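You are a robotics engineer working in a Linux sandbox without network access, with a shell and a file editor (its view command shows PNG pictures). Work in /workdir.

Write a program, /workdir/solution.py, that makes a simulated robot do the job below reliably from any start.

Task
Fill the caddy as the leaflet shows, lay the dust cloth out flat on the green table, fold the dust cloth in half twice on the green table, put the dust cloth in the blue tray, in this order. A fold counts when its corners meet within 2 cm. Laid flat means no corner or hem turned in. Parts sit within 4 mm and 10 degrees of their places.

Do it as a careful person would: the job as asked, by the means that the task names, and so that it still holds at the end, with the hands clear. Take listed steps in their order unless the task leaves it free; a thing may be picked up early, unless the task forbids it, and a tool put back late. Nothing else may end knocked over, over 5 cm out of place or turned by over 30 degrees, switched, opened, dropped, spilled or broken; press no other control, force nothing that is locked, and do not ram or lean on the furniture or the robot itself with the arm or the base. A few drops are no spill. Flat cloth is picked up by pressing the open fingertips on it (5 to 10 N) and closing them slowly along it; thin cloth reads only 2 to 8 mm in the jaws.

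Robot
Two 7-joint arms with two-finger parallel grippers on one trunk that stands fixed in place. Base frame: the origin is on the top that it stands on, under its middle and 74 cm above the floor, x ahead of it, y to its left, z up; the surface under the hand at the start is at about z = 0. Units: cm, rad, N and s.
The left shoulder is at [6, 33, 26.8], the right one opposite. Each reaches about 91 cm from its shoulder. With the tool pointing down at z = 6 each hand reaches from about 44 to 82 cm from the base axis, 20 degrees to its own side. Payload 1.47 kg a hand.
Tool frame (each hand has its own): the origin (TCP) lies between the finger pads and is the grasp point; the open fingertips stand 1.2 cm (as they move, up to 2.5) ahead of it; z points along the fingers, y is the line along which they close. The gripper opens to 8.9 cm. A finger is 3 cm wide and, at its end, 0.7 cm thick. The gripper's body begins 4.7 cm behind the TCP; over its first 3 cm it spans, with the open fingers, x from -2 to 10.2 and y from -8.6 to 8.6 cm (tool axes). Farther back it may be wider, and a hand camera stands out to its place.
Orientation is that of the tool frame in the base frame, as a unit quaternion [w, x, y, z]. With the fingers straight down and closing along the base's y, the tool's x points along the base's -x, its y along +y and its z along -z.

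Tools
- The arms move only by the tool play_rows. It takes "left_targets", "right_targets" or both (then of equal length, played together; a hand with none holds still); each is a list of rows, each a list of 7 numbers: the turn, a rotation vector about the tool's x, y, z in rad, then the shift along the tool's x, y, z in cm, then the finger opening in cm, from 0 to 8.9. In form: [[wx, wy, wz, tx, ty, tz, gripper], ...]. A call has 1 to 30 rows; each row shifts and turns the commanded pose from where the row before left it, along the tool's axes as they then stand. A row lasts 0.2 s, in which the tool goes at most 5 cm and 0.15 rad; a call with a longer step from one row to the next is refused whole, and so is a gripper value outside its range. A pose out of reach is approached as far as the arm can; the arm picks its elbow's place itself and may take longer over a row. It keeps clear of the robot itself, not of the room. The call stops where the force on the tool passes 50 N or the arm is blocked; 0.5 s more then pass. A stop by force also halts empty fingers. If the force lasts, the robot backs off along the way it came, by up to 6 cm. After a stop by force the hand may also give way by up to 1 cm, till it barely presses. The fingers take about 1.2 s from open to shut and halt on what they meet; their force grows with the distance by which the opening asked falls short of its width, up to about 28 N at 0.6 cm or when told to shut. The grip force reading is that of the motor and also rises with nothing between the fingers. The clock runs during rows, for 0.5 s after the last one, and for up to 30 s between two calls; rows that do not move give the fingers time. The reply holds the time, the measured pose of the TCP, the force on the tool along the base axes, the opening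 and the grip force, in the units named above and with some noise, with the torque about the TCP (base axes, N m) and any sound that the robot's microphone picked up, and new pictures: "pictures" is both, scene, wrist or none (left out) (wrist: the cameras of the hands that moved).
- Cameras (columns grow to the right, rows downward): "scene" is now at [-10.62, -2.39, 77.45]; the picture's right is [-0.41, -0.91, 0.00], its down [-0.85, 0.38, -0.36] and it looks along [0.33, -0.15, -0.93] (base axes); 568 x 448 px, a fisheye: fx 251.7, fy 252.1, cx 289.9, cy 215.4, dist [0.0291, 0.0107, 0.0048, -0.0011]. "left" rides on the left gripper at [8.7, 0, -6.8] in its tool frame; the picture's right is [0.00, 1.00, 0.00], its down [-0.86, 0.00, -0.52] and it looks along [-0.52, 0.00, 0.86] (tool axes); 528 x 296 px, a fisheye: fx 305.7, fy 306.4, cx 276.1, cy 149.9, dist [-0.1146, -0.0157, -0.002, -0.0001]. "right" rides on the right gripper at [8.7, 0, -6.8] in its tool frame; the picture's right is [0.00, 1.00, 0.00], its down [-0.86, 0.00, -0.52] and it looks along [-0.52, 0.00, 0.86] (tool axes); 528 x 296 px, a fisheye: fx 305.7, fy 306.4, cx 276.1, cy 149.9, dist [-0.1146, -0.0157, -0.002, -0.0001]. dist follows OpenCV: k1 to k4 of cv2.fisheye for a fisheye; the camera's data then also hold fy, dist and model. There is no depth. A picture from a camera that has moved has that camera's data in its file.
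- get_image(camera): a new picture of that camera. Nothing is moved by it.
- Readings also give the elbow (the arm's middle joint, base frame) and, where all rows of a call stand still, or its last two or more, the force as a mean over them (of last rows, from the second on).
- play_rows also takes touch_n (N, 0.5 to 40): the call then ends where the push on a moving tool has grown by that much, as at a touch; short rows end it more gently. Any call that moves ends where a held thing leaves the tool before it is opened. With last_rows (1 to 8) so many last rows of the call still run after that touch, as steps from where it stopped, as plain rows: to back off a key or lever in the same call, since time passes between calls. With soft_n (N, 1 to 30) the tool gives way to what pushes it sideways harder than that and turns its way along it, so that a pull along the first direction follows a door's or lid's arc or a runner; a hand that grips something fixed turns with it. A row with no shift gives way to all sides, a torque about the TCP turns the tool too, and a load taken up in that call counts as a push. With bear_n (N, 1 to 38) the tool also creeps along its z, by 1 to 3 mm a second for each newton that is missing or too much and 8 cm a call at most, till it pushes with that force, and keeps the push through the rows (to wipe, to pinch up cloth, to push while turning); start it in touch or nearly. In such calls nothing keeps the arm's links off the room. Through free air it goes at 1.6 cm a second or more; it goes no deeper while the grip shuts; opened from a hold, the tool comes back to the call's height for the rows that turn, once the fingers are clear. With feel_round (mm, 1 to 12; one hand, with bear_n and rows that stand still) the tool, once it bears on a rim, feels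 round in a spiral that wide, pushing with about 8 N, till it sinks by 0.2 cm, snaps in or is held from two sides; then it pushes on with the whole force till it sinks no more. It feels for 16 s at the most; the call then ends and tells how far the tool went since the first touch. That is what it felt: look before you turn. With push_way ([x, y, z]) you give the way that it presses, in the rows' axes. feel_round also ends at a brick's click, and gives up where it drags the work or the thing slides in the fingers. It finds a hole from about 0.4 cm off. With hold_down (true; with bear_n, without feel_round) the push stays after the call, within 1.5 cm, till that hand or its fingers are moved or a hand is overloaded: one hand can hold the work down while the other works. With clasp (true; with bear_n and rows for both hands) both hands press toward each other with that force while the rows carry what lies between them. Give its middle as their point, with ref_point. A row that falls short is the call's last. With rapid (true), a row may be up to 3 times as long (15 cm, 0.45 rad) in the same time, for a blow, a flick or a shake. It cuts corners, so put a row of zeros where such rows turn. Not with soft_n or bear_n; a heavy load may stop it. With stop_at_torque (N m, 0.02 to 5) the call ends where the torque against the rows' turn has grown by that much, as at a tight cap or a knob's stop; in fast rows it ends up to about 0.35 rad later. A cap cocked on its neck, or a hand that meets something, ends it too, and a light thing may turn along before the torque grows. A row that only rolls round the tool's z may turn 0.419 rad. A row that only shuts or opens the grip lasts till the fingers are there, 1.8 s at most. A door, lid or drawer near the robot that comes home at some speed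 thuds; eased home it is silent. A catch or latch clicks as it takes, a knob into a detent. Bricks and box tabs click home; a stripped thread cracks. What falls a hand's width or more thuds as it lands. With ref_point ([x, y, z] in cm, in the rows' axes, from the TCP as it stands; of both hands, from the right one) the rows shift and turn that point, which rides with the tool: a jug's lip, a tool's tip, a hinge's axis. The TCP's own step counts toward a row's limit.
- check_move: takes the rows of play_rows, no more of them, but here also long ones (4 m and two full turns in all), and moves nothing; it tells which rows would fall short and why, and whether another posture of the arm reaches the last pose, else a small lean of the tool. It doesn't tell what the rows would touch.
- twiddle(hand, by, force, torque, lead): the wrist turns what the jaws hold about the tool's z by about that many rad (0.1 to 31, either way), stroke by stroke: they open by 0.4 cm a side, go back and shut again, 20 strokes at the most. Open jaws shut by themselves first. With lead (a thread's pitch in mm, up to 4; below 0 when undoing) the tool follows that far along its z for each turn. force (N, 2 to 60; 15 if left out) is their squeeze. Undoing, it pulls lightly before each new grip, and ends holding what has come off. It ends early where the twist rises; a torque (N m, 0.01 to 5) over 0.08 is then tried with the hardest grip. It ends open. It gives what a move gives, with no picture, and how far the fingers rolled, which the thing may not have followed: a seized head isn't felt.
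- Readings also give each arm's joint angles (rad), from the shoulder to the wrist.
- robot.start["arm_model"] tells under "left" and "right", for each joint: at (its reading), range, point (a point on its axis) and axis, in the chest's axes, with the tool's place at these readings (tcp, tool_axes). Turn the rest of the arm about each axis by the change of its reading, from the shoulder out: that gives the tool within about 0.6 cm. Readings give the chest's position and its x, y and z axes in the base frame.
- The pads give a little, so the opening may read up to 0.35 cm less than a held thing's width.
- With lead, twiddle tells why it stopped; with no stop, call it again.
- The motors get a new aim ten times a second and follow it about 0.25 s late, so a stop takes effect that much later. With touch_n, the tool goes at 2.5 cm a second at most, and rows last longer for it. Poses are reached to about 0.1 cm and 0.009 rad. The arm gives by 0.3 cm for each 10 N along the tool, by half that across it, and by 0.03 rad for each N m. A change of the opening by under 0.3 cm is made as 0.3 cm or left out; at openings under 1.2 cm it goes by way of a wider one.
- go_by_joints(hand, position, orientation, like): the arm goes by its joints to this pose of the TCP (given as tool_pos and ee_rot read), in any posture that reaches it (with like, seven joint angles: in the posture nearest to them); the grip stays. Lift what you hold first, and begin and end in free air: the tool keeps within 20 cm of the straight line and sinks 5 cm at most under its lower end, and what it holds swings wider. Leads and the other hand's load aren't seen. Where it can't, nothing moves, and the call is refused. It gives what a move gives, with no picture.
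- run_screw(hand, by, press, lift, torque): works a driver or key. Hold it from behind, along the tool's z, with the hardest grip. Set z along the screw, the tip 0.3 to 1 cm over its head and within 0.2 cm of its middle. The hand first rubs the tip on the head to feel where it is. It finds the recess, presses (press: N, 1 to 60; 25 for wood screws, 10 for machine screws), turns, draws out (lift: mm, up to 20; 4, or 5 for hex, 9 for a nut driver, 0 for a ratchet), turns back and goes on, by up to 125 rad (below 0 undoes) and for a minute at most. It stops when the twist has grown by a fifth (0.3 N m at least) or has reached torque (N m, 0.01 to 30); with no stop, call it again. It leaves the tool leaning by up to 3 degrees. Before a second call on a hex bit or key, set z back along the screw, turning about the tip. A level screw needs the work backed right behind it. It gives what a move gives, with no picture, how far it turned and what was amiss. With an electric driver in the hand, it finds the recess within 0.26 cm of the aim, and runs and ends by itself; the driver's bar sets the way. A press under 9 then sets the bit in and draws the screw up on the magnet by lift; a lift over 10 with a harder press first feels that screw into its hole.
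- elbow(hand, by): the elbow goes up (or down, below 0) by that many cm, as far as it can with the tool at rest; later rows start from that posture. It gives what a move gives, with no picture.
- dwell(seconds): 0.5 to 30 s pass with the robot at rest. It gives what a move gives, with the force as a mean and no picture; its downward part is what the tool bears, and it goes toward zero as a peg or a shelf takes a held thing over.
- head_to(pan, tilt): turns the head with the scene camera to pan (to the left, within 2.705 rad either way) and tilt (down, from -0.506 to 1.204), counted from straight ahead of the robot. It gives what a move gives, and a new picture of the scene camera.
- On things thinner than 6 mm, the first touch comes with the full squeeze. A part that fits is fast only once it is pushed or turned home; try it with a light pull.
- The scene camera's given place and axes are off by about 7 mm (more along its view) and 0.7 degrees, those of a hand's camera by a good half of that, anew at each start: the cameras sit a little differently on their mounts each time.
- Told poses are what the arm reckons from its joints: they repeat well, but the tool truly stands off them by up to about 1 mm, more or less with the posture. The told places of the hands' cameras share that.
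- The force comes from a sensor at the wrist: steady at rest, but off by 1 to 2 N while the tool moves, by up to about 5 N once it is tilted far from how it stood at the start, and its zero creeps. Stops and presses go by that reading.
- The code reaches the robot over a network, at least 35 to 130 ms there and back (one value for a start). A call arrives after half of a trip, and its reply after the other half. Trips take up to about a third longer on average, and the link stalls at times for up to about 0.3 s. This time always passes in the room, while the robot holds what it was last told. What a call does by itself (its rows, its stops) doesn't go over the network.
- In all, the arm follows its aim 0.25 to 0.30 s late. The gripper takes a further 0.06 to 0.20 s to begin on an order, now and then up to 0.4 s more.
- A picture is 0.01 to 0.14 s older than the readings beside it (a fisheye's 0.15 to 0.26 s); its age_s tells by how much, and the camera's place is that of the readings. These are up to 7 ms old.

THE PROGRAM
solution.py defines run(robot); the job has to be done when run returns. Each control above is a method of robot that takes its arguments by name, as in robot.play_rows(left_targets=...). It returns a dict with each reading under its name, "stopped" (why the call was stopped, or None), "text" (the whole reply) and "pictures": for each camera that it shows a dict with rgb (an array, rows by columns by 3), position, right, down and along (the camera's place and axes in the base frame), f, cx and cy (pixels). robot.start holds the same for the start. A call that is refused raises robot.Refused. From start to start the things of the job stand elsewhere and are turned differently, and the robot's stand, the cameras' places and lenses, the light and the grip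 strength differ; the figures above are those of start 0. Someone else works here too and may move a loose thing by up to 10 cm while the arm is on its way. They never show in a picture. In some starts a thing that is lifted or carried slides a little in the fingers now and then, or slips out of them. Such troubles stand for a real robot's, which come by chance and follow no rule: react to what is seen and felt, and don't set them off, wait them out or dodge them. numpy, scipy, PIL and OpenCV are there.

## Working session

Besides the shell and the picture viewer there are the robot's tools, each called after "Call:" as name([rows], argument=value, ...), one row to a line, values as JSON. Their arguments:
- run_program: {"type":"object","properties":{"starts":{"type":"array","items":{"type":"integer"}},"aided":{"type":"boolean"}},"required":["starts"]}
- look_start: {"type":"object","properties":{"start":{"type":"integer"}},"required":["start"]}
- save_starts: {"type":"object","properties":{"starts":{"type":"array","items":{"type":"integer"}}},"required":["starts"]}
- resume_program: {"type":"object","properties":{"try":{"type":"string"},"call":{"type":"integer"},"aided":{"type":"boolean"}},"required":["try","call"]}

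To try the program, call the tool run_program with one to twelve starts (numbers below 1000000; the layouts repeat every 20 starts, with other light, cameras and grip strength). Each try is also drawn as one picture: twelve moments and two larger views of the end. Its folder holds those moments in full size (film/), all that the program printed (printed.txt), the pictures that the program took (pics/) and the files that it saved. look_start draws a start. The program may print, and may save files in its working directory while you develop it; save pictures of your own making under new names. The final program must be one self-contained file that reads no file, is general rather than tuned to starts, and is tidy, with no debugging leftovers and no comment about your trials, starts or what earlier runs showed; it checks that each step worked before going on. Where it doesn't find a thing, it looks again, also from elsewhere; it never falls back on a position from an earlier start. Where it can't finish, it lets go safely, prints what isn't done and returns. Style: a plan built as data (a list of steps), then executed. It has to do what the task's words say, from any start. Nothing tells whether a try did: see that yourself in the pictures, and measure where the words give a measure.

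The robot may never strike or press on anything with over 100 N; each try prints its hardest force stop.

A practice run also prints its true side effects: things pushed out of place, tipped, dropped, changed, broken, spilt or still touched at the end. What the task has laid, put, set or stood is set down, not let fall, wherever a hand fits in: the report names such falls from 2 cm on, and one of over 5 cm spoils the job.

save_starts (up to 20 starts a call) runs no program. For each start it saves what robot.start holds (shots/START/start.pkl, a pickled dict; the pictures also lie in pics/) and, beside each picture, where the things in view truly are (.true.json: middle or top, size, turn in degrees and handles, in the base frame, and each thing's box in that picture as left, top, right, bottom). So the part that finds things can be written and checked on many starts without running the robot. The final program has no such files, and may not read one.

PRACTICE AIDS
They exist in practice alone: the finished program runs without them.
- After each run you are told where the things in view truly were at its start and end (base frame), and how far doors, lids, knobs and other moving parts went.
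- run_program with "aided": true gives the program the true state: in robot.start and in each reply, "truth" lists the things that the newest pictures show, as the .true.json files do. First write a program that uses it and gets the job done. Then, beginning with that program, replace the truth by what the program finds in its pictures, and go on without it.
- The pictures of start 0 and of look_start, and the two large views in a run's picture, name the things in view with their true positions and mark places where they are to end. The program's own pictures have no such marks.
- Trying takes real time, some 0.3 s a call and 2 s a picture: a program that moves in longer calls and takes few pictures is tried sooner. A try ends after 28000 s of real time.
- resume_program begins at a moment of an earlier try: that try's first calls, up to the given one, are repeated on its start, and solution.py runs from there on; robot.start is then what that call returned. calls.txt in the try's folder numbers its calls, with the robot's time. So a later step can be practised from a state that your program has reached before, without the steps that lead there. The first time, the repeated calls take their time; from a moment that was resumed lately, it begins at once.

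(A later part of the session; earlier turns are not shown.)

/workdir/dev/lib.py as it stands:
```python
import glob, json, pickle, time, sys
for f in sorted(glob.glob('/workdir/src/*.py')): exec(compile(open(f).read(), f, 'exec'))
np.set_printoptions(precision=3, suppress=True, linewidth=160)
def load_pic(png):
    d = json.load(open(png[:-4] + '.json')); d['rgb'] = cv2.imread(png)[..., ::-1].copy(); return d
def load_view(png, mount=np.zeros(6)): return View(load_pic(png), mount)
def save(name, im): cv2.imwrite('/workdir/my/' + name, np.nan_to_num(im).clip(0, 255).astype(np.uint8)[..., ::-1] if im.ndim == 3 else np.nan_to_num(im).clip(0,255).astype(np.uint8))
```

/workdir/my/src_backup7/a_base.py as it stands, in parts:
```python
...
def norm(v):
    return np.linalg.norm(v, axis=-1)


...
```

View /workdir/my/a.png

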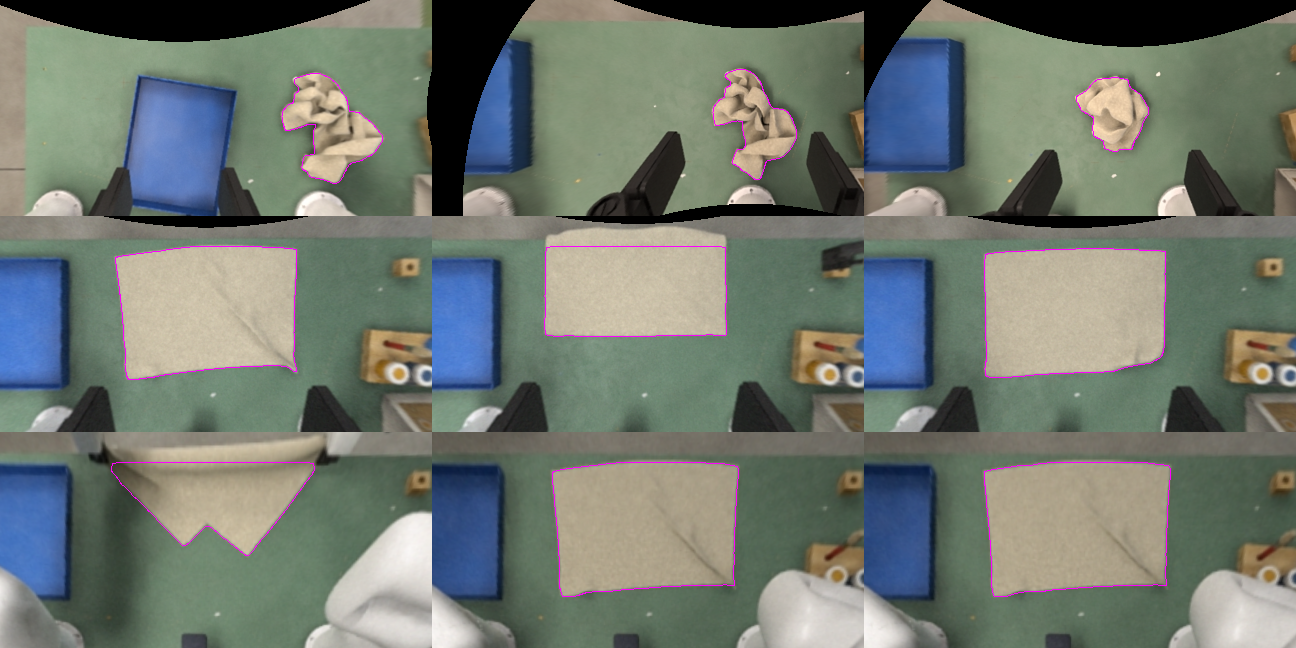

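```bash
cd /workdir; cp solution.py my/final_v2.py; md5sum solution.py; grep -c "dev only" solution.py
```

```text
78446a67a8f7f10051db83d37a5c77fe  solution.py
0
```

Call:
run_program(starts=[217,201,204,206,212,216])

```text
start 217: the program ran to its end; ended at 759 s after 358 calls; force stops 0; side effects: none; picture: runs/070_start217/film.png
truly, at the start (base frame, cm): touch-up caddy middle [27.4, -69.3, 2.7], turned 106.0 degrees; green paint sample middle [21.5, -46.0, 3.0], turned -80.0 degrees; blue paint sample middle [43.0, -73.1, 3.0], turned -90.0 degrees; yellow paint sample middle [35.6, -45.6, 3.0], turned 152.0 degrees; small tape roll middle [38.1, -89.9, 1.2], turned -86.0 degrees; round sash brush middle [46.0, -63.0, 6.9], turned 90.0 degrees; dust cloth middle [28.5, -34.4, 2.4], its own corners [[40.0, -26.1, 0.3], [27.6, -23.7, 1.0], [19.9, -28.6, 0.1], [26.9, -43.6, 0.1]], 22% lying open; green table top [24.0, -30.0, 0.0], turned 90.0 degrees; blue tray top [23.9, 3.1, 0.4], turned 81.0 degrees; leaflet middle [6.6, -78.0, 13.3], turned 89.0 degrees; blue tray middle [23.9, 3.1, 1.8], turned 81.0 degrees
truly, at the end (base frame, cm): touch-up caddy middle [27.4, -69.3, 2.7], turned 106.0 degrees; green paint sample middle [26.4, -75.9, 3.6], turned -100.0 degrees; blue paint sample middle [24.6, -70.0, 3.6], turned -95.0 degrees; yellow paint sample middle [23.0, -64.0, 3.6], turned 131.0 degrees; small tape roll middle [32.0, -73.6, 3.8], turned -27.0 degrees; round sash brush middle [28.7, -62.4, 6.9], turned 129.0 degrees; dust cloth middle [23.7, 5.2, 0.8], its own corners [[12.1, 0.0, 0.5], [12.2, -0.8, 1.6], [12.2, -0.8, 1.0], [11.9, -0.5, 1.0]], 26% lying open; green table top [24.0, -30.0, 0.0], turned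 90.0 degrees; blue tray top [23.9, 3.3, 0.4], turned 81.0 degrees; leaflet middle [6.6, -78.0, 13.3], turned 89.0 degrees
The job is done.

start 201: the program ran to its end; ended at 715 s after 319 calls; force stops 0; side effects: none; picture: runs/070_start201/film.png
truly, at the start (base frame, cm): touch-up caddy middle [33.1, -88.0, 2.7], turned 171.0 degrees; green paint sample middle [25.6, -62.1, 3.0], turned -79.0 degrees; blue paint sample middle [43.2, -71.7, 3.0], turned -43.0 degrees; yellow paint sample middle [39.5, -44.3, 3.0], turned 11.0 degrees; small tape roll middle [29.7, -75.7, 1.2], turned 169.0 degrees; round sash brush middle [46.0, -63.0, 6.9], turned 90.0 degrees; dust cloth middle [31.5, -35.2, 2.2], its own corners [[32.9, -22.0, 1.4], [24.6, -28.2, 0.1], [23.1, -34.3, 0.1], [38.1, -42.5, 1.0]], 23% lying open; green table top [24.0, -30.0, 0.0], turned 90.0 degrees; blue tray top [26.1, 8.9, 0.4], turned 77.0 degrees; leaflet middle [7.5, -67.5, 13.3], turned 85.0 degrees; blue tray middle [26.1, 8.9, 1.8], turned 77.0 degrees
truly, at the end (base frame, cm): touch-up caddy middle [33.1, -88.0, 2.7], turned 171.0 degrees; green paint sample middle [38.8, -91.5, 3.6], turned -60.0 degrees; blue paint sample middle [32.7, -90.7, 3.6], turned -24.0 degrees; yellow paint sample middle [26.5, -89.7, 3.6], turned 12.0 degrees; small tape roll middle [39.0, -85.5, 3.8], turned 150.0 degrees; round sash brush middle [27.4, -83.8, 6.9], turned 90.0 degrees; dust cloth middle [26.2, 10.7, 0.8], its own corners [[14.3, 6.0, 1.1], [13.9, 6.0, 0.5], [14.4, 4.9, 0.7], [14.1, 5.8, 0.9]], 27% lying open; green table top [24.0, -30.0, 0.0], turned 90.0 degrees; blue tray top [26.2, 9.0, 0.4], turned 77.0 degrees; leaflet middle [7.5, -67.5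, 13.3], turned 85.0 degrees; blue tray middle [26.2, 9.0, 1.8], turned 77.0 degrees
The job is done.

start 204: the program ran to its end; ended at 739 s after 348 calls; force stops 0; side effects: none; picture: runs/070_start204/film.png
truly, at the start (base frame, cm): touch-up caddy middle [34.8, -80.1, 2.7], turned 93.0 degrees; green paint sample middle [49.0, -44.6, 3.0], turned 170.0 degrees; blue paint sample middle [53.4, -63.7, 3.0], turned -153.0 degrees; yellow paint sample middle [33.1, -64.0, 3.0], turned 54.0 degrees; small tape roll middle [48.5, -78.6, 1.2], turned 94.0 degrees; round sash brush middle [46.0, -63.0, 6.9], turned 90.0 degrees; dust cloth middle [29.4, -34.5, 2.2], its own corners [[42.1, -25.5, 0.4], [29.1, -21.7, 0.1], [24.6, -26.8, 0.1], [29.5, -45.3, 0.3]], 24% lying open; green table top [24.0, -30.0, 0.0], turned 90.0 degrees; blue tray top [27.1, 10.3, 0.4], turned 77.0 degrees; leaflet middle [13.8, -77.4, 13.3], turned 95.0 degrees; blue tray middle [27.1, 10.3, 1.8], turned 77.0 degrees
truly, at the end (base frame, cm): touch-up caddy middle [34.8, -80.1, 2.7], turned 93.0 degrees; green paint sample middle [32.3, -86.3, 3.6], turned 161.0 degrees; blue paint sample middle [31.9, -80.1, 3.6], turned 158.0 degrees; yellow paint sample middle [31.7, -74.0, 3.6], turned 54.0 degrees; small tape roll middle [38.4, -85.4, 3.8], turned 144.0 degrees; round sash brush middle [37.9, -73.7, 6.9], turned 120.0 degrees; dust cloth middle [26.9, 12.0, 0.8], its own corners [[14.3, 7.2, 0.5], [15.0, 8.1, 2.0], [15.1, 7.0, 0.9], [14.8, 7.2, 0.8]], 26% lying open; green table top [24.0, -30.0, 0.0], turned 90.0 degrees; blue tray top [27.1, 10.4, 0.4], turned 77.0 degrees; leaflet middle [13.8, -77.4, 13.3], turned 95.0 degrees; blue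 tray middle [27.1, 10.4, 1.8], turned 77.0 degrees
The job is done.

start 206: the program ran to its end; ended at 744 s after 359 calls; force stops 0; side effects: none; picture: runs/070_start206/film.png
truly, at the start (base frame, cm): touch-up caddy middle [21.1, -56.6, 2.7], turned 92.0 degrees; green paint sample middle [29.3, -76.5, 3.0], turned -38.0 degrees; blue paint sample middle [34.4, -64.3, 3.0], turned -23.0 degrees; yellow paint sample middle [38.5, -75.0, 3.0], turned 95.0 degrees; small tape roll middle [34.3, -44.5, 1.2], turned -70.0 degrees; round sash brush middle [41.0, -58.0, 6.9], turned 90.0 degrees; dust cloth middle [29.9, -31.1, 2.2], its own corners [[35.0, -19.1, 0.1], [25.2, -20.7, 0.1], [21.4, -27.0, 0.1], [31.0, -39.5, 0.1]], 24% lying open; green table top [19.0, -25.0, 0.0], turned 90.0 degrees; blue tray top [26.4, 14.3, 0.4], turned 95.0 degrees; leaflet middle [1.3, -72.0, 13.3], turned 93.0 degrees; blue tray middle [26.4, 14.3, 1.8], turned 95.0 degrees
truly, at the end (base frame, cm): touch-up caddy middle [21.1, -56.6, 2.7], turned 92.0 degrees; green paint sample middle [18.5, -62.9, 3.6], turned -38.0 degrees; blue paint sample middle [18.3, -56.7, 3.6], turned -24.0 degrees; yellow paint sample middle [18.1, -50.6, 3.6], turned 95.0 degrees; small tape roll middle [24.6, -61.9, 3.8], turned -29.0 degrees; round sash brush middle [24.1, -50.4, 6.9], turned 110.0 degrees; dust cloth middle [26.0, 16.3, 0.8], its own corners [[15.9, 8.5, 0.5], [15.9, 8.0, 1.0], [16.1, 7.7, 0.7], [15.8, 7.9, 0.6]], 26% lying open; green table top [19.0, -25.0, 0.0], turned 90.0 degrees; blue tray top [26.5, 14.4, 0.4], turned 95.0 degrees; blue tray middle [26.5, 14.4, 1.8], turned 95.0 degrees; leaflet middle [1.3, -72.0, 13.3], turned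 93.0 degrees
Could not lay the cloth flat: stopped in row 13 (right hand): the held thing left the tool; the commanded pose is now the measured one.
The job is done.

start 212: the program ran to its end; ended at 693 s after 326 calls; force stops 0; side effects: none; picture: runs/070_start212/film.png
truly, at the start (base frame, cm): touch-up caddy middle [25.5, -52.1, 2.7], turned 90.0 degrees; green paint sample middle [44.8, -38.8, 3.0], turned -87.0 degrees; blue paint sample middle [44.1, -74.0, 3.0], turned -135.0 degrees; yellow paint sample middle [38.2, -64.7, 3.0], turned 148.0 degrees; small tape roll middle [39.0, -47.3, 1.2], turned 69.0 degrees; round sash brush middle [46.0, -53.0, 6.9], turned 90.0 degrees; dust cloth middle [33.6, -20.1, 2.4], its own corners [[36.4, -6.9, 0.4], [27.1, -11.4, 0.1], [20.7, -18.7, 1.2], [35.7, -28.1, 0.1]], 23% lying open; green table top [24.0, -20.0, 0.0], turned 90.0 degrees; blue tray top [33.2, 14.7, 0.4], turned 101.0 degrees; leaflet middle [5.2, -69.0, 13.3], turned 90.0 degrees; blue tray middle [33.2, 14.7, 1.8], turned 101.0 degrees
truly, at the end (base frame, cm): touch-up caddy middle [25.5, -52.1, 2.7], turned 90.0 degrees; green paint sample middle [22.7, -58.3, 3.6], turned -108.0 degrees; blue paint sample middle [22.8, -52.2, 3.6], turned -157.0 degrees; yellow paint sample middle [22.7, -45.8, 3.6], turned 147.0 degrees; small tape roll middle [28.7, -57.6, 3.8], turned 128.0 degrees; round sash brush middle [28.9, -45.9, 6.9], turned 100.0 degrees; dust cloth middle [32.7, 16.1, 0.8], its own corners [[23.3, 7.4, 0.5], [23.5, 6.7, 1.4], [23.8, 6.6, 0.7], [23.8, 6.8, 0.5]], 26% lying open; green table top [24.0, -20.0, 0.0], turned 90.0 degrees; blue tray top [33.3, 14.8, 0.4], turned 100.0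 degrees; leaflet middle [5.2, -69.0, 13.3], turned 90.0 degrees; blue tray middle [33.3, 14.8, 1.8], turned 100.0 degrees
The job is done.

start 216: the program ran to its end; ended at 721 s after 328 calls; force stops 0; side effects: none; picture: runs/070_start216/film.png
truly, at the start (base frame, cm): touch-up caddy middle [40.8, -41.4, 2.7], turned 172.0 degrees; green paint sample middle [35.3, -60.4, 3.0], turned -166.0 degrees; blue paint sample middle [17.2, -43.3, 3.0], turned -70.0 degrees; yellow paint sample middle [40.8, -71.7, 3.0], turned 167.0 degrees; small tape roll middle [22.9, -62.9, 1.2], turned 73.0 degrees; round sash brush middle [46.0, -53.0, 6.9], turned 90.0 degrees; dust cloth middle [27.5, -17.3, 2.3], its own corners [[34.5, -6.6, 0.2], [23.1, -8.9, 0.1], [20.9, -11.8, 0.1], [25.7, -27.4, 0.2]], 22% lying open; green table top [24.0, -20.0, 0.0], turned 90.0 degrees; blue tray top [25.4, 12.3, 0.4], turned 79.0 degrees; leaflet middle [5.1, -69.0, 13.3], turned 90.0 degrees; blue tray middle [25.4, 12.3, 1.8], turned 79.0 degrees
truly, at the end (base frame, cm): touch-up caddy middle [40.8, -41.4, 2.7], turned 172.0 degrees; green paint sample middle [46.6, -44.9, 3.6], turned -166.0 degrees; blue paint sample middle [40.3, -44.1, 3.6], turned -79.0 degrees; yellow paint sample middle [34.3, -43.3, 3.6], turned -173.0 degrees; small tape roll middle [46.7, -38.8, 3.8], turned 44.0 degrees; round sash brush middle [35.0, -37.1, 6.9], turned 80.0 degrees; dust cloth middle [25.0, 14.3, 0.8], its own corners [[13.2, 8.9, 0.5], [13.2, 8.8, 1.5], [13.5, 8.7, 0.7], [13.5, 8.2, 0.6]], 26% lying open; green table top [24.0, -20.0, 0.0], turned 90.0 degrees; blue tray top [25.3, 12.6, 0.4], turned 80.0 degrees; leaflet middle [5.1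, -69.0, 13.3], turned 90.0 degrees; blue tray middle [25.3, 12.6, 1.8], turned 80.0 degrees
The job is done.
```

```bash
cd /workdir; cat > dev/ends.py <<'EOF'
import numpy as np, itertools
def check(n, caddy, parts, C):
    x, y, a = caddy; c, s = np.cos(np.radians(a)), np.sin(np.radians(a))
    seats = [(-6.21, 2.78), (0, 2.78), (6.21, 2.78), (-5.48, -3.35), (6.22, -3.32)]
    off = [np.hypot(x + c * u - s * v - p[0], y + s * u + c * v - p[1]) for (u, v), p in zip(seats, parts)]
    C = np.array(C); g = [(np.linalg.norm(a - b), np.linalg.norm((a - b)[:2])) for a, b in itertools.combinations(C, 2)]
    print(n, 'parts off', np.round(off, 2), 'corner gap 3D %.1f xy %.1f' % tuple(np.max(g, 0)))
EOF
python3 - <<'EOF'
exec(open('/workdir/dev/ends.py').read())
check(217, (27.4,-69.3,106), [(26.4,-75.9),(24.6,-70),(23,-64),(32,-73.6),(28.7,-62.4)], [[12.1, 0.0, 0.5], [12.2, -0.8, 1.6], [12.2, -0.8, 1.0], [11.9, -0.5, 1.0]])
check(201, (33.1,-88,171), [(38.8,-91.5),(32.7,-90.7),(26.5,-89.7),(39,-85.5),(27.4,-83.8)], [[14.3, 6.0, 1.1], [13.9, 6.0, 0.5], [14.4, 4.9, 0.7], [14.1, 5.8, 0.9]])
check(204, (34.8,-80.1,93), [(32.3,-86.3),(31.9,-80.1),(31.7,-74),(38.4,-85.4),(37.9,-73.7)], [[14.3, 7.2, 0.5], [15.0, 8.1, 2.0], [15.1, 7.0, 0.9], [14.8, 7.2, 0.8]])
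check(206, (21.1,-56.6,92), [(18.5,-62.9),(18.3,-56.7),(18.1,-50.6),(24.6,-61.9),(24.1,-50.4)], [[15.9, 8.5, 0.5], [15.9, 8.0, 1.0], [16.1, 7.7, 0.7], [15.8, 7.9, 0.6]])
check(212, (25.5,-52.1,90), [(22.7,-58.3),(22.8,-52.2),(22.7,-45.8),(28.7,-57.6),(28.9,-45.9)], [[23.3, 7.4, 0.5], [23.5, 6.7, 1.4], [23.8, 6.6, 0.7], [23.8, 6.8, 0.5]])
check(216, (40.8,-41.4,172), [(46.6,-44.9),(40.3,-44.1),(34.3,-43.3),(46.7,-38.8),(35,-37.1)], [[13.2, 8.9, 0.5], [13.2, 8.8, 1.5], [13.5, 8.7, 0.7], [13.5, 8.2, 0.6]])
EOF
python3 dev/stages.py 070; python3 - <<'EOF'
import cv2; i = cv2.imread('/workdir/my/a.png'); cv2.imwrite('/workdir/my/a.png', cv2.resize(i, None, fx=.85, fy=.85, interpolation=cv2.INTER_AREA))
EOF
```

```text
217 parts off [0.14 0.14 0.1  0.14 0.18] corner gap 3D 1.4 xy 0.8
201 parts off [0.22 0.06 0.08 0.06 0.09] corner gap 3D 1.2 xy 1.2
204 parts off [0.15 0.19 0.04 0.03 0.11] corner gap 3D 1.9 xy 1.1
206 parts off [0.04 0.02 0.11 0.07 0.17] corner gap 3D 0.8 xy 0.8
212 parts off [0.02 0.13 0.09 0.15 0.08] corner gap 3D 1.2 xy 0.9
216 parts off [0.12 0.12 0.04 0.05 0.18] corner gap 3D 1.1 xy 0.8
```

View /workdir/my/a.png

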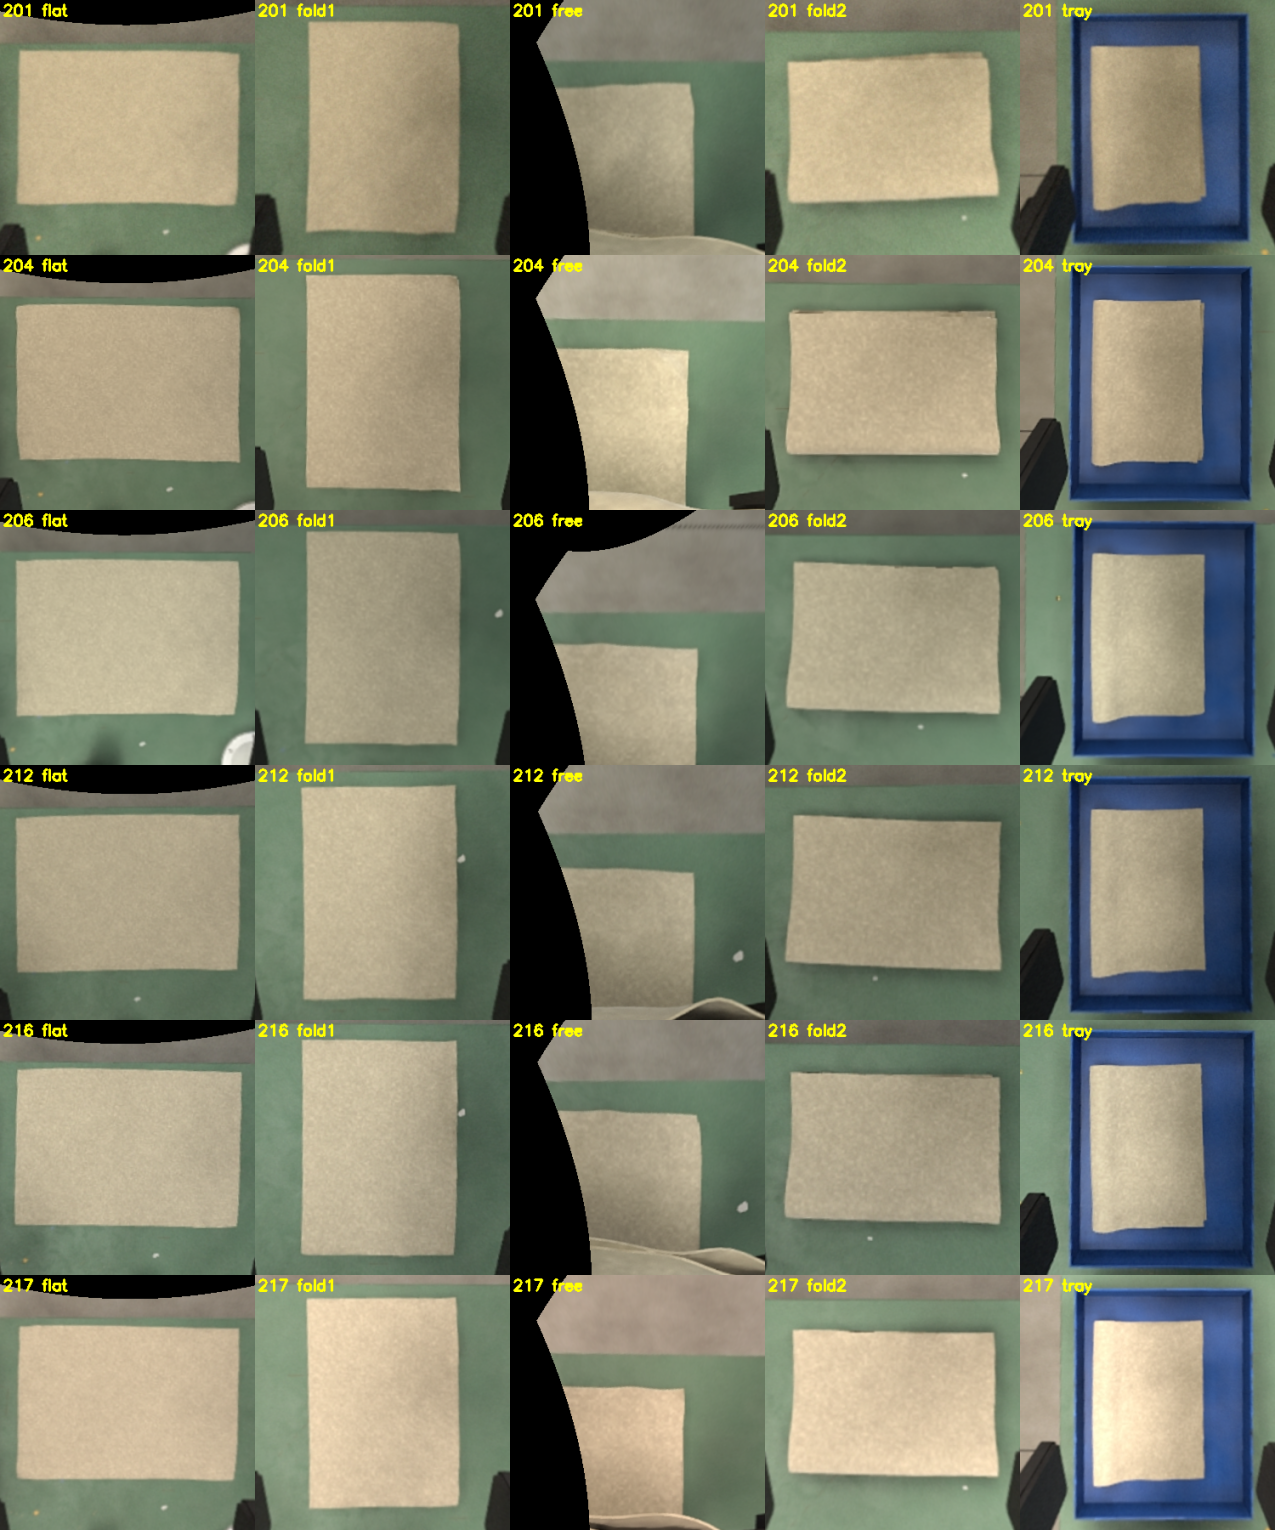

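```bash
cd /workdir; md5sum solution.py; python3 - <<'EOF'
import glob, cv2, numpy as np
print([round(float(np.mean(cv2.imread(f).min(-1) > 245)), 2) for f in sorted(glob.glob('/workdir/runs/070_start217/pics/*_scene.png'))])
EOF
```

```text
78446a67a8f7f10051db83d37a5c77fe  solution.py
[0.37, 0.37, 0.3, 0.3, 0.6, 0.57, 0.3, 0.35, 0.35]
```

Call:
run_program(starts=[202,205,207,210,213,215])

```text
start 202: the program ran to its end; ended at 691 s after 317 calls; force stops 0; side effects: none; picture: runs/071_start202/film.png
truly, at the start (base frame, cm): touch-up caddy middle [24.6, -72.6, 2.7], turned 81.0 degrees; green paint sample middle [48.9, -56.8, 3.0], turned -151.0 degrees; blue paint sample middle [36.8, -76.6, 3.0], turned 170.0 degrees; yellow paint sample middle [47.7, -81.2, 3.0], turned 69.0 degrees; small tape roll middle [30.8, -92.2, 1.2], turned -123.0 degrees; round sash brush middle [46.0, -63.0, 6.9], turned 90.0 degrees; dust cloth middle [30.4, -30.3, 2.3], its own corners [[42.2, -20.5, 1.0], [29.6, -17.8, 0.1], [23.8, -23.6, 0.3], [30.2, -38.3, 0.1]], 24% lying open; green table top [24.0, -30.0, 0.0], turned 90.0 degrees; blue tray top [30.3, 8.7, 0.4], turned 86.0 degrees; leaflet middle [5.1, -79.0, 13.3], turned 90.0 degrees; blue tray middle [30.3, 8.7, 1.8], turned 86.0 degrees
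truly, at the end (base frame, cm): touch-up caddy middle [24.6, -72.6, 2.7], turned 81.0 degrees; green paint sample middle [20.9, -78.3, 3.6], turned -140.0 degrees; blue paint sample middle [21.9, -71.9, 3.6], turned 139.0 degrees; yellow paint sample middle [22.8, -65.9, 3.6], turned 69.0 degrees; small tape roll middle [27.0, -78.4, 3.8], turned -83.0 degrees; round sash brush middle [29.0, -67.1, 6.9], turned 99.0 degrees; dust cloth middle [29.9, 10.3, 0.8], its own corners [[18.8, 3.8, 0.5], [18.7, 3.7, 1.0], [18.9, 3.5, 0.7], [19.1, 3.3, 0.6]], 26% lying open; green table top [24.0, -30.0, 0.0], turned 90.0 degrees; blue tray top [30.2, 8.7, 0.4], turned 87.0 degrees; blue tray middle [30.2, 8.7, 1.8], turned 87.0 degrees
The job is done.

start 205: the program ran to its end; ended at 683 s after 329 calls; force stops 0; side effects: none; picture: runs/071_start205/film.png
truly, at the start (base frame, cm): touch-up caddy middle [31.4, -50.2, 2.7], turned 111.0 degrees; green paint sample middle [46.1, -45.1, 3.0], turned -11.0 degrees; blue paint sample middle [41.0, -66.9, 3.0], turned 17.0 degrees; yellow paint sample middle [49.1, -62.8, 3.0], turned 113.0 degrees; small tape roll middle [27.9, -74.7, 1.2], turned -68.0 degrees; round sash brush middle [46.0, -53.0, 6.9], turned 90.0 degrees; dust cloth middle [30.6, -23.2, 1.9], its own corners [[40.0, -11.8, 0.5], [27.7, -12.0, 0.1], [23.4, -21.3, 2.8], [28.5, -30.3, 0.2]], 31% lying open; green table top [24.0, -20.0, 0.0], turned 90.0 degrees; blue tray top [32.2, 22.9, 0.4], turned 76.0 degrees; leaflet middle [8.5, -62.7, 13.3], turned 94.0 degrees; blue tray middle [32.2, 22.9, 1.8], turned 76.0 degrees
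truly, at the end (base frame, cm): touch-up caddy middle [31.4, -50.2, 2.7], turned 111.0 degrees; green paint sample middle [30.9, -56.9, 3.6], turned -141.0 degrees; blue paint sample middle [28.7, -51.1, 3.6], turned 6.0 degrees; yellow paint sample middle [26.6, -45.4, 3.6], turned 113.0 degrees; small tape roll middle [36.4, -54.1, 3.8], turned -157.0 degrees; round sash brush middle [32.2, -43.2, 6.9], turned 79.0 degrees; dust cloth middle [32.3, 24.8, 0.8], its own corners [[20.2, 20.3, 0.5], [20.3, 19.9, 0.9], [20.3, 19.8, 0.7], [20.3, 20.0, 0.6]], 26% lying open; green table top [24.0, -20.0, 0.0], turned 90.0 degrees; blue tray top [32.3, 23.0, 0.4], turned 76.0 degrees; leaflet middle [8.5, -62.7, 13.3], turned 94.0 degrees; blue tray middle [32.3, 23.0, 1.8], turned 76.0 degrees
The job is done.

start 207: the program ran to its end; ended at 2366 s after 1133 calls; force stops 0; side effects: none; picture: runs/071_start207/film.png
truly, at the start (base frame, cm): touch-up caddy middle [23.6, -55.1, 2.7], turned -85.0 degrees; green paint sample middle [45.5, -75.7, 3.0], turned -117.0 degrees; blue paint sample middle [49.7, -67.2, 3.0], turned -161.0 degrees; yellow paint sample middle [21.6, -72.1, 3.0], turned -140.0 degrees; small tape roll middle [37.4, -50.9, 1.2], turned -93.0 degrees; round sash brush middle [46.0, -53.0, 6.9], turned 90.0 degrees; dust cloth middle [31.4, -26.9, 1.9], its own corners [[36.5, -14.3, 0.4], [27.3, -16.1, 2.0], [23.9, -26.4, 2.2], [31.9, -34.7, 0.1]], 28% lying open; green table top [24.0, -20.0, 0.0], turned 90.0 degrees; blue tray top [28.4, 8.6, 0.4], turned 87.0 degrees; leaflet middle [5.1, -69.0, 13.3], turned 90.0 degrees; blue tray middle [28.4, 8.6, 1.8], turned 87.0 degrees
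truly, at the end (base frame, cm): touch-up caddy middle [23.6, -55.1, 2.7], turned -85.0 degrees; green paint sample middle [25.9, -48.6, 3.6], turned -175.0 degrees; blue paint sample middle [26.3, -54.8, 3.6], turned -170.0 degrees; yellow paint sample middle [26.8, -61.0, 3.6], turned -140.0 degrees; small tape roll middle [19.7, -50.0, 3.8], turned -53.0 degrees; round sash brush middle [20.9, -61.6, 6.9], turned 110.0 degrees; dust cloth middle [27.8, 10.5, 0.8], its own corners [[17.3, 3.0, 0.9], [16.6, 3.5, 0.6], [17.0, 3.3, 0.5], [17.0, 4.4, 2.2]], 27% lying open; green table top [24.0, -20.0, 0.0], turned 90.0 degrees; blue tray top [28.1, 8.6, 0.4], turned 88.0 degrees; leaflet middle [5.1, -69.0, 13.3], turned 90.0 degrees; blue tray middle [28.1, 8.6, 1.8], turned 88.0 degrees
Could not lay the cloth flat: the cloth has not come open.
Could not lay the cloth flat: the cloth does not lie flat.
Could not lay the cloth flat: the cloth does not lie flat.
Could not lay the cloth flat: stopped in row 11 (left hand): the held thing left the tool; the commanded pose is now the measured one.
Could not lay the cloth flat: the hands do not hold a long edge of the cloth.
Could not lay the cloth flat: the hands do not hold a long edge of the cloth.
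The job is done.

start 210: the program ran to its end; ended at 1957 s after 948 calls; force stops 0; side effects: none; picture: runs/071_start210/film.png
truly, at the start (base frame, cm): touch-up caddy middle [27.3, -48.0, 2.7], turned 96.0 degrees; green paint sample middle [39.0, -49.1, 3.0], turned -105.0 degrees; blue paint sample middle [46.3, -72.8, 3.0], turned -58.0 degrees; yellow paint sample middle [33.4, -64.4, 3.0], turned 87.0 degrees; small tape roll middle [43.7, -61.7, 1.2], turned 149.0 degrees; round sash brush middle [46.0, -53.0, 6.9], turned 90.0 degrees; dust cloth middle [34.5, -18.2, 2.1], its own corners [[37.0, -5.4, 0.9], [27.9, -11.2, 0.1], [26.8, -15.7, 0.3], [40.7, -27.5, 0.1]], 26% lying open; green table top [24.0, -20.0, 0.0], turned 90.0 degrees; blue tray top [26.6, 12.0, 0.4], turned 88.0 degrees; leaflet middle [5.2, -69.0, 13.3], turned 90.0 degrees; blue tray middle [26.6, 12.0, 1.8], turned 88.0 degrees
truly, at the end (base frame, cm): touch-up caddy middle [27.3, -48.0, 2.7], turned 96.0 degrees; green paint sample middle [25.3, -54.4, 3.6], turned -56.0 degrees; blue paint sample middle [24.7, -48.3, 3.6], turned -77.0 degrees; yellow paint sample middle [23.8, -42.1, 3.6], turned 87.0 degrees; small tape roll middle [31.2, -53.0, 3.8], turned 128.0 degrees; round sash brush middle [29.8, -41.5, 6.9], turned 110.0 degrees; dust cloth middle [26.1, 13.5, 0.8], its own corners [[15.2, 6.5, 0.5], [15.3, 6.5, 0.9], [15.4, 5.9, 0.8], [15.2, 6.2, 0.7]], 26% lying open; green table top [24.0, -20.0, 0.0], turned 90.0 degrees; blue tray top [26.4, 12.0, 0.4], turned 89.0 degrees; leaflet middle [5.2, -69.0, 13.3], turned 90.0 degrees; blue tray middle [26.4, 12.0, 1.8], turned 89.0 degrees
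Could not lay the cloth flat: the cloth has not come open.
Could not lay the cloth flat: the hands do not hold a long edge of the cloth.
Could not fold the cloth in half again: a corner of the cloth is turned in.
The job is done.

start 213: the program ran to its end; ended at 765 s after 352 calls; force stops 0; side effects: none; picture: runs/071_start213/film.png
truly, at the start (base frame, cm): touch-up caddy middle [25.3, -74.0, 2.7], turned -98.0 degrees; green paint sample middle [37.0, -52.6, 3.0], turned 24.0 degrees; blue paint sample middle [44.9, -58.3, 3.0], turned -87.0 degrees; yellow paint sample middle [40.8, -44.0, 3.0], turned -90.0 degrees; small tape roll middle [44.8, -69.6, 1.2], turned 114.0 degrees; round sash brush middle [46.0, -53.0, 6.9], turned 90.0 degrees; dust cloth middle [24.0, -17.0, 2.2], its own corners [[30.5, -5.1, 1.2], [19.1, -7.1, 0.1], [16.0, -13.7, 0.1], [23.4, -25.2, 1.9]], 22% lying open; green table top [24.0, -20.0, 0.0], turned 90.0 degrees; blue tray top [27.8, 11.5, 0.4], turned 79.0 degrees; leaflet middle [5.1, -69.0, 13.3], turned 90.0 degrees; blue tray middle [27.8, 11.5, 1.8], turned 79.0 degrees
truly, at the end (base frame, cm): touch-up caddy middle [25.3, -74.0, 2.7], turned -98.0 degrees; green paint sample middle [28.9, -68.2, 3.6], turned -16.0 degrees; blue paint sample middle [28.1, -74.3, 3.6], turned -87.0 degrees; yellow paint sample middle [27.2, -80.4, 3.6], turned -86.0 degrees; small tape roll middle [22.8, -68.0, 3.8], turned 146.0 degrees; round sash brush middle [21.1, -79.7, 6.9], turned 90.0 degrees; dust cloth middle [27.8, 13.2, 0.8], its own corners [[15.5, 8.0, 0.5], [16.0, 8.2, 1.2], [15.8, 8.1, 0.8], [15.8, 7.9, 0.7]], 26% lying open; green table top [24.0, -20.0, 0.0], turned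 90.0 degrees; blue tray top [27.8, 11.5, 0.4], turned 79.0 degrees; leaflet middle [5.1, -69.0, 13.3], turned 90.0 degrees; blue tray middle [27.8, 11.5, 1.8], turned 79.0 degrees
The job is done.

start 215: the program ran to its end; ended at 723 s after 340 calls; force stops 0; side effects: none; picture: runs/071_start215/film.png
truly, at the start (base frame, cm): touch-up caddy middle [27.5, -84.5, 2.7], turned 175.0 degrees; green paint sample middle [40.2, -69.9, 3.0], turned 32.0 degrees; blue paint sample middle [46.4, -84.5, 3.0], turned -76.0 degrees; yellow paint sample middle [17.3, -51.1, 3.0], turned -22.0 degrees; small tape roll middle [50.9, -76.1, 1.2], turned 91.0 degrees; round sash brush middle [46.0, -63.0, 6.9], turned 90.0 degrees; dust cloth middle [31.3, -26.0, 2.1], its own corners [[36.7, -13.1, 0.2], [24.6, -16.3, 0.1], [19.6, -20.6, 0.1], [31.7, -33.1, 0.1]], 25% lying open; green table top [24.0, -30.0, 0.0], turned 90.0 degrees; blue tray top [25.1, 4.7, 0.4], turned 101.0 degrees; leaflet middle [5.1, -79.0, 13.3], turned 90.0 degrees; blue tray middle [25.1, 4.7, 1.8], turned 101.0 degrees
truly, at the end (base frame, cm): touch-up caddy middle [27.5, -84.5, 2.7], turned 175.0 degrees; green paint sample middle [33.4, -87.7, 3.6], turned -13.0 degrees; blue paint sample middle [27.2, -87.3, 3.6], turned -48.0 degrees; yellow paint sample middle [21.1, -86.7, 3.6], turned -81.0 degrees; small tape roll middle [33.1, -81.6, 3.8], turned 42.0 degrees; round sash brush middle [21.5, -80.6, 6.9], turned 100.0 degrees; dust cloth middle [24.5, 6.1, 0.8], its own corners [[15.2, -2.8, 0.5], [15.4, -3.3, 1.0], [15.8, -3.4, 0.7], [16.2, -3.6, 0.6]], 27% lying open; green table top [24.0, -30.0, 0.0], turned 90.0 degrees; blue tray top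 [25.1, 4.7, 0.4], turned 101.0 degrees
The job is done.
```

```bash
cd /workdir; md5sum solution.py; python3 - <<'EOF'
exec(open('/workdir/dev/ends.py').read())
check(202, (24.6,-72.6,81), [(20.9,-78.3),(21.9,-71.9),(22.8,-65.9),(27,-78.4),(29,-67.1)], [[18.8, 3.8, 0.5], [18.7, 3.7, 1.0], [18.9, 3.5, 0.7], [19.1, 3.3, 0.6]])
check(205, (31.4,-50.2,111), [(30.9,-56.9),(28.7,-51.1),(26.6,-45.4),(36.4,-54.1),(32.2,-43.2)], [[20.2, 20.3, 0.5], [20.3, 19.9, 0.9], [20.3, 19.8, 0.7], [20.3, 20.0, 0.6]])
check(207, (23.6,-55.1,-85), [(25.9,-48.6),(26.3,-54.8),(26.8,-61),(19.7,-50),(20.9,-61.6)], [[17.3, 3.0, 0.9], [16.6, 3.5, 0.6], [17.0, 3.3, 0.5], [17.0, 4.4, 2.2]])
check(210, (27.3,-48,96), [(25.3,-54.4),(24.7,-48.3),(23.8,-42.1),(31.2,-53),(29.8,-41.5)], [[15.2, 6.5, 0.5], [15.3, 6.5, 0.9], [15.4, 5.9, 0.8], [15.2, 6.2, 0.7]])
check(213, (25.3,-74,-98), [(28.9,-68.2),(28.1,-74.3),(27.2,-80.4),(22.8,-68),(21.1,-79.7)], [[15.5, 8.0, 0.5], [16.0, 8.2, 1.2], [15.8, 8.1, 0.8], [15.8, 7.9, 0.7]])
check(215, (27.5,-84.5,175), [(33.4,-87.7),(27.2,-87.3),(21.1,-86.7),(33.1,-81.6),(21.5,-80.6)], [[15.2, -2.8, 0.5], [15.4, -3.3, 1.0], [15.8, -3.4, 0.7], [16.2, -3.6, 0.6]])
EOF
python3 dev/stages.py 071; python3 - <<'EOF'
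import cv2; i = cv2.imread('/workdir/my/a.png'); cv2.imwrite('/workdir/my/a.png', cv2.resize(i, None, fx=.85, fy=.85, interpolation=cv2.INTER_AREA))
EOF
```

```text
78446a67a8f7f10051db83d37a5c77fe  solution.py
202 parts off [0.02 0.27 0.13 0.15 0.19] corner gap 3D 0.7 xy 0.6
205 parts off [0.16 0.14 0.02 0.09 0.07] corner gap 3D 0.6 xy 0.5
207 parts off [0.1  0.09 0.12 0.11 0.07] corner gap 3D 2.0 xy 1.4
210 parts off [0.13 0.17 0.09 0.1  0.16] corner gap 3D 0.7 xy 0.6
213 parts off [0.04 0.1  0.14 0.12 0.05] corner gap 3D 0.9 xy 0.5
215 parts off [0.12 0.07 0.04 0.16 0.11] corner gap 3D 1.3 xy 1.3
```

View /workdir/my/a.png

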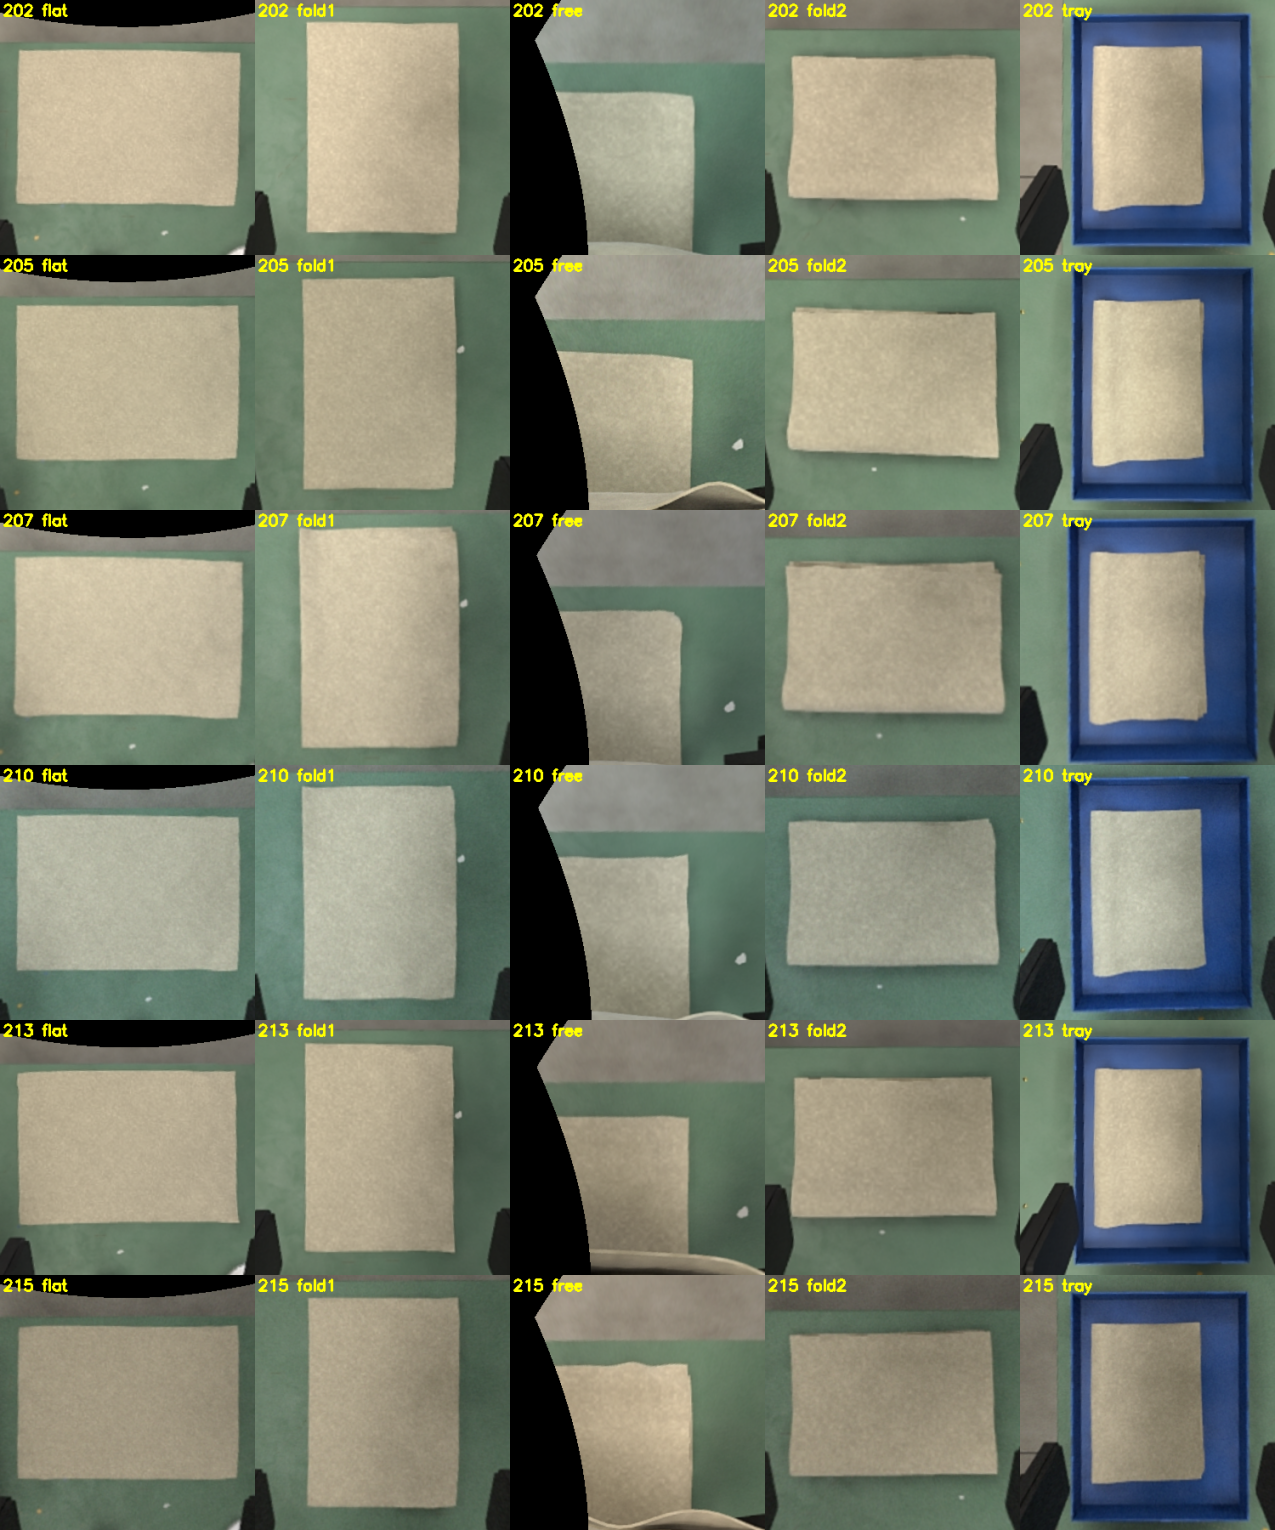

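View /workdir/runs/071_start207/film.png

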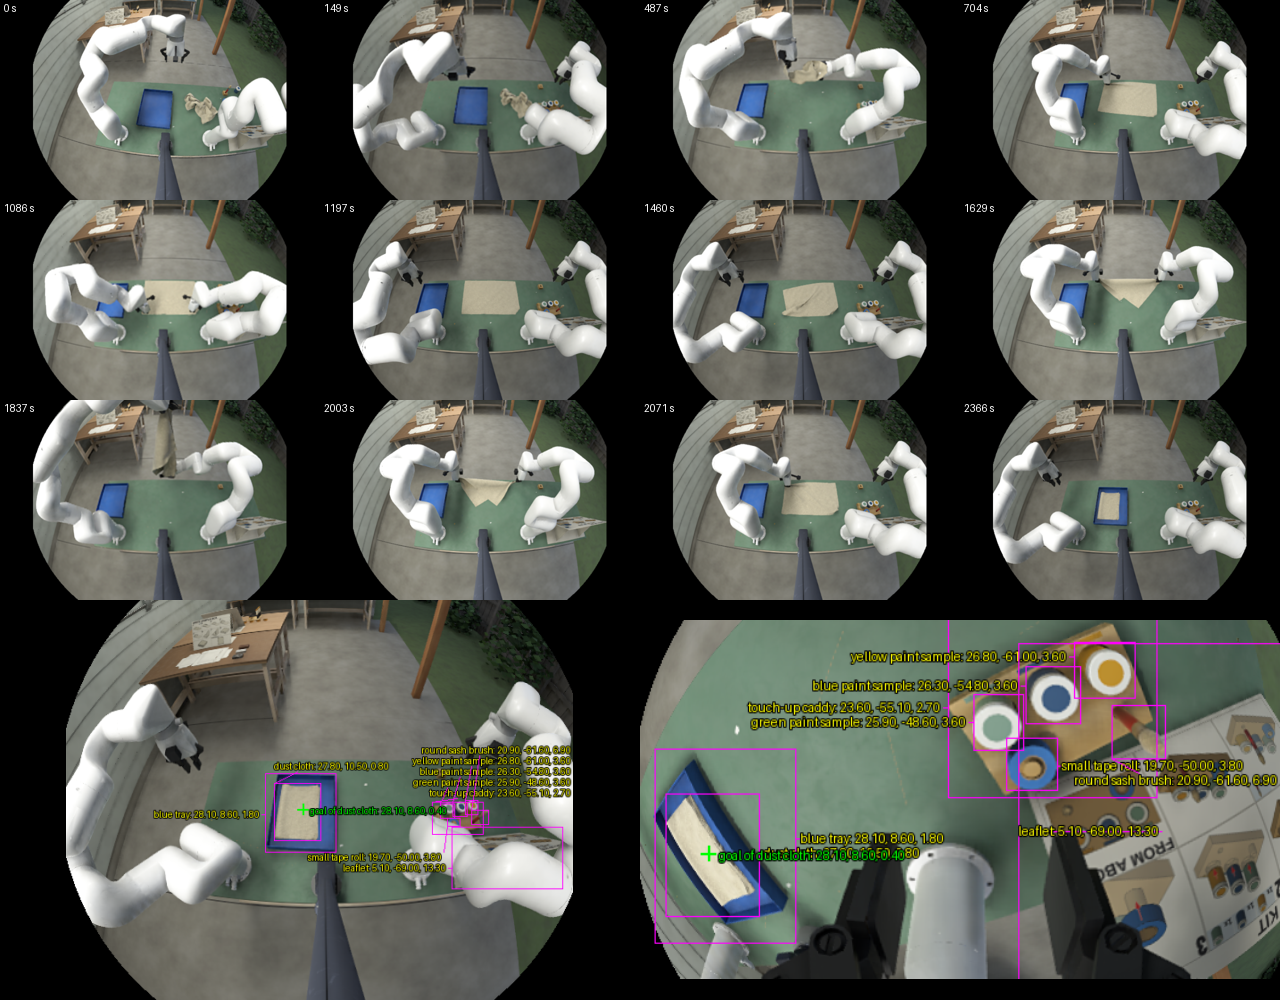

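```bash
cd /workdir; for d in runs/07[01]_*; do echo "$d: $(awk '$4=="head_to"{print "caddy stage", $1, "calls", $2, "s"}' $d/calls.txt | head -1); other lines: $(grep -vcE '^[0-9]+ [0-9.]+ s [a-z_]+$' $d/calls.txt); right pics before head: $(ls $d/pics | grep right.png | awk -F_ -v n=$(awk '$4=="head_to"{print $1}' $d/calls.txt | head -1) '$1+0>0 && $1+0<=n+1' | wc -l)"; done; grep -hvE '^[0-9]+ [0-9.]+ s [a-z_]+$' runs/07[01]_*/calls.txt | cut -c1-150 | head
```

```text
runs/070_start201: caddy stage 88 calls 153.8 s; other lines: 0; right pics before head: 16
runs/070_start204: caddy stage 88 calls 143.4 s; other lines: 0; right pics before head: 16
runs/070_start206: caddy stage 88 calls 137.7 s; other lines: 0; right pics before head: 16
runs/070_start212: caddy stage 95 calls 150.3 s; other lines: 0; right pics before head: 19
runs/070_start216: caddy stage 91 calls 152.7 s; other lines: 0; right pics before head: 17
runs/070_start217: caddy stage 92 calls 146.4 s; other lines: 0; right pics before head: 18
runs/071_start202: caddy stage 88 calls 148.5 s; other lines: 0; right pics before head: 16
runs/071_start205: caddy stage 89 calls 147.1 s; other lines: 0; right pics before head: 17
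runs/071_start207: caddy stage 88 calls 140.1 s; other lines: 0; right pics before head: 16
runs/071_start210: caddy stage 91 calls 143.0 s; other lines: 0; right pics before head: 16
runs/071_start213: caddy stage 97 calls 158.0 s; other lines: 0; right pics before head: 20
runs/071_start215: caddy stage 110 calls 173.1 s; other lines: 0; right pics before head: 23
```

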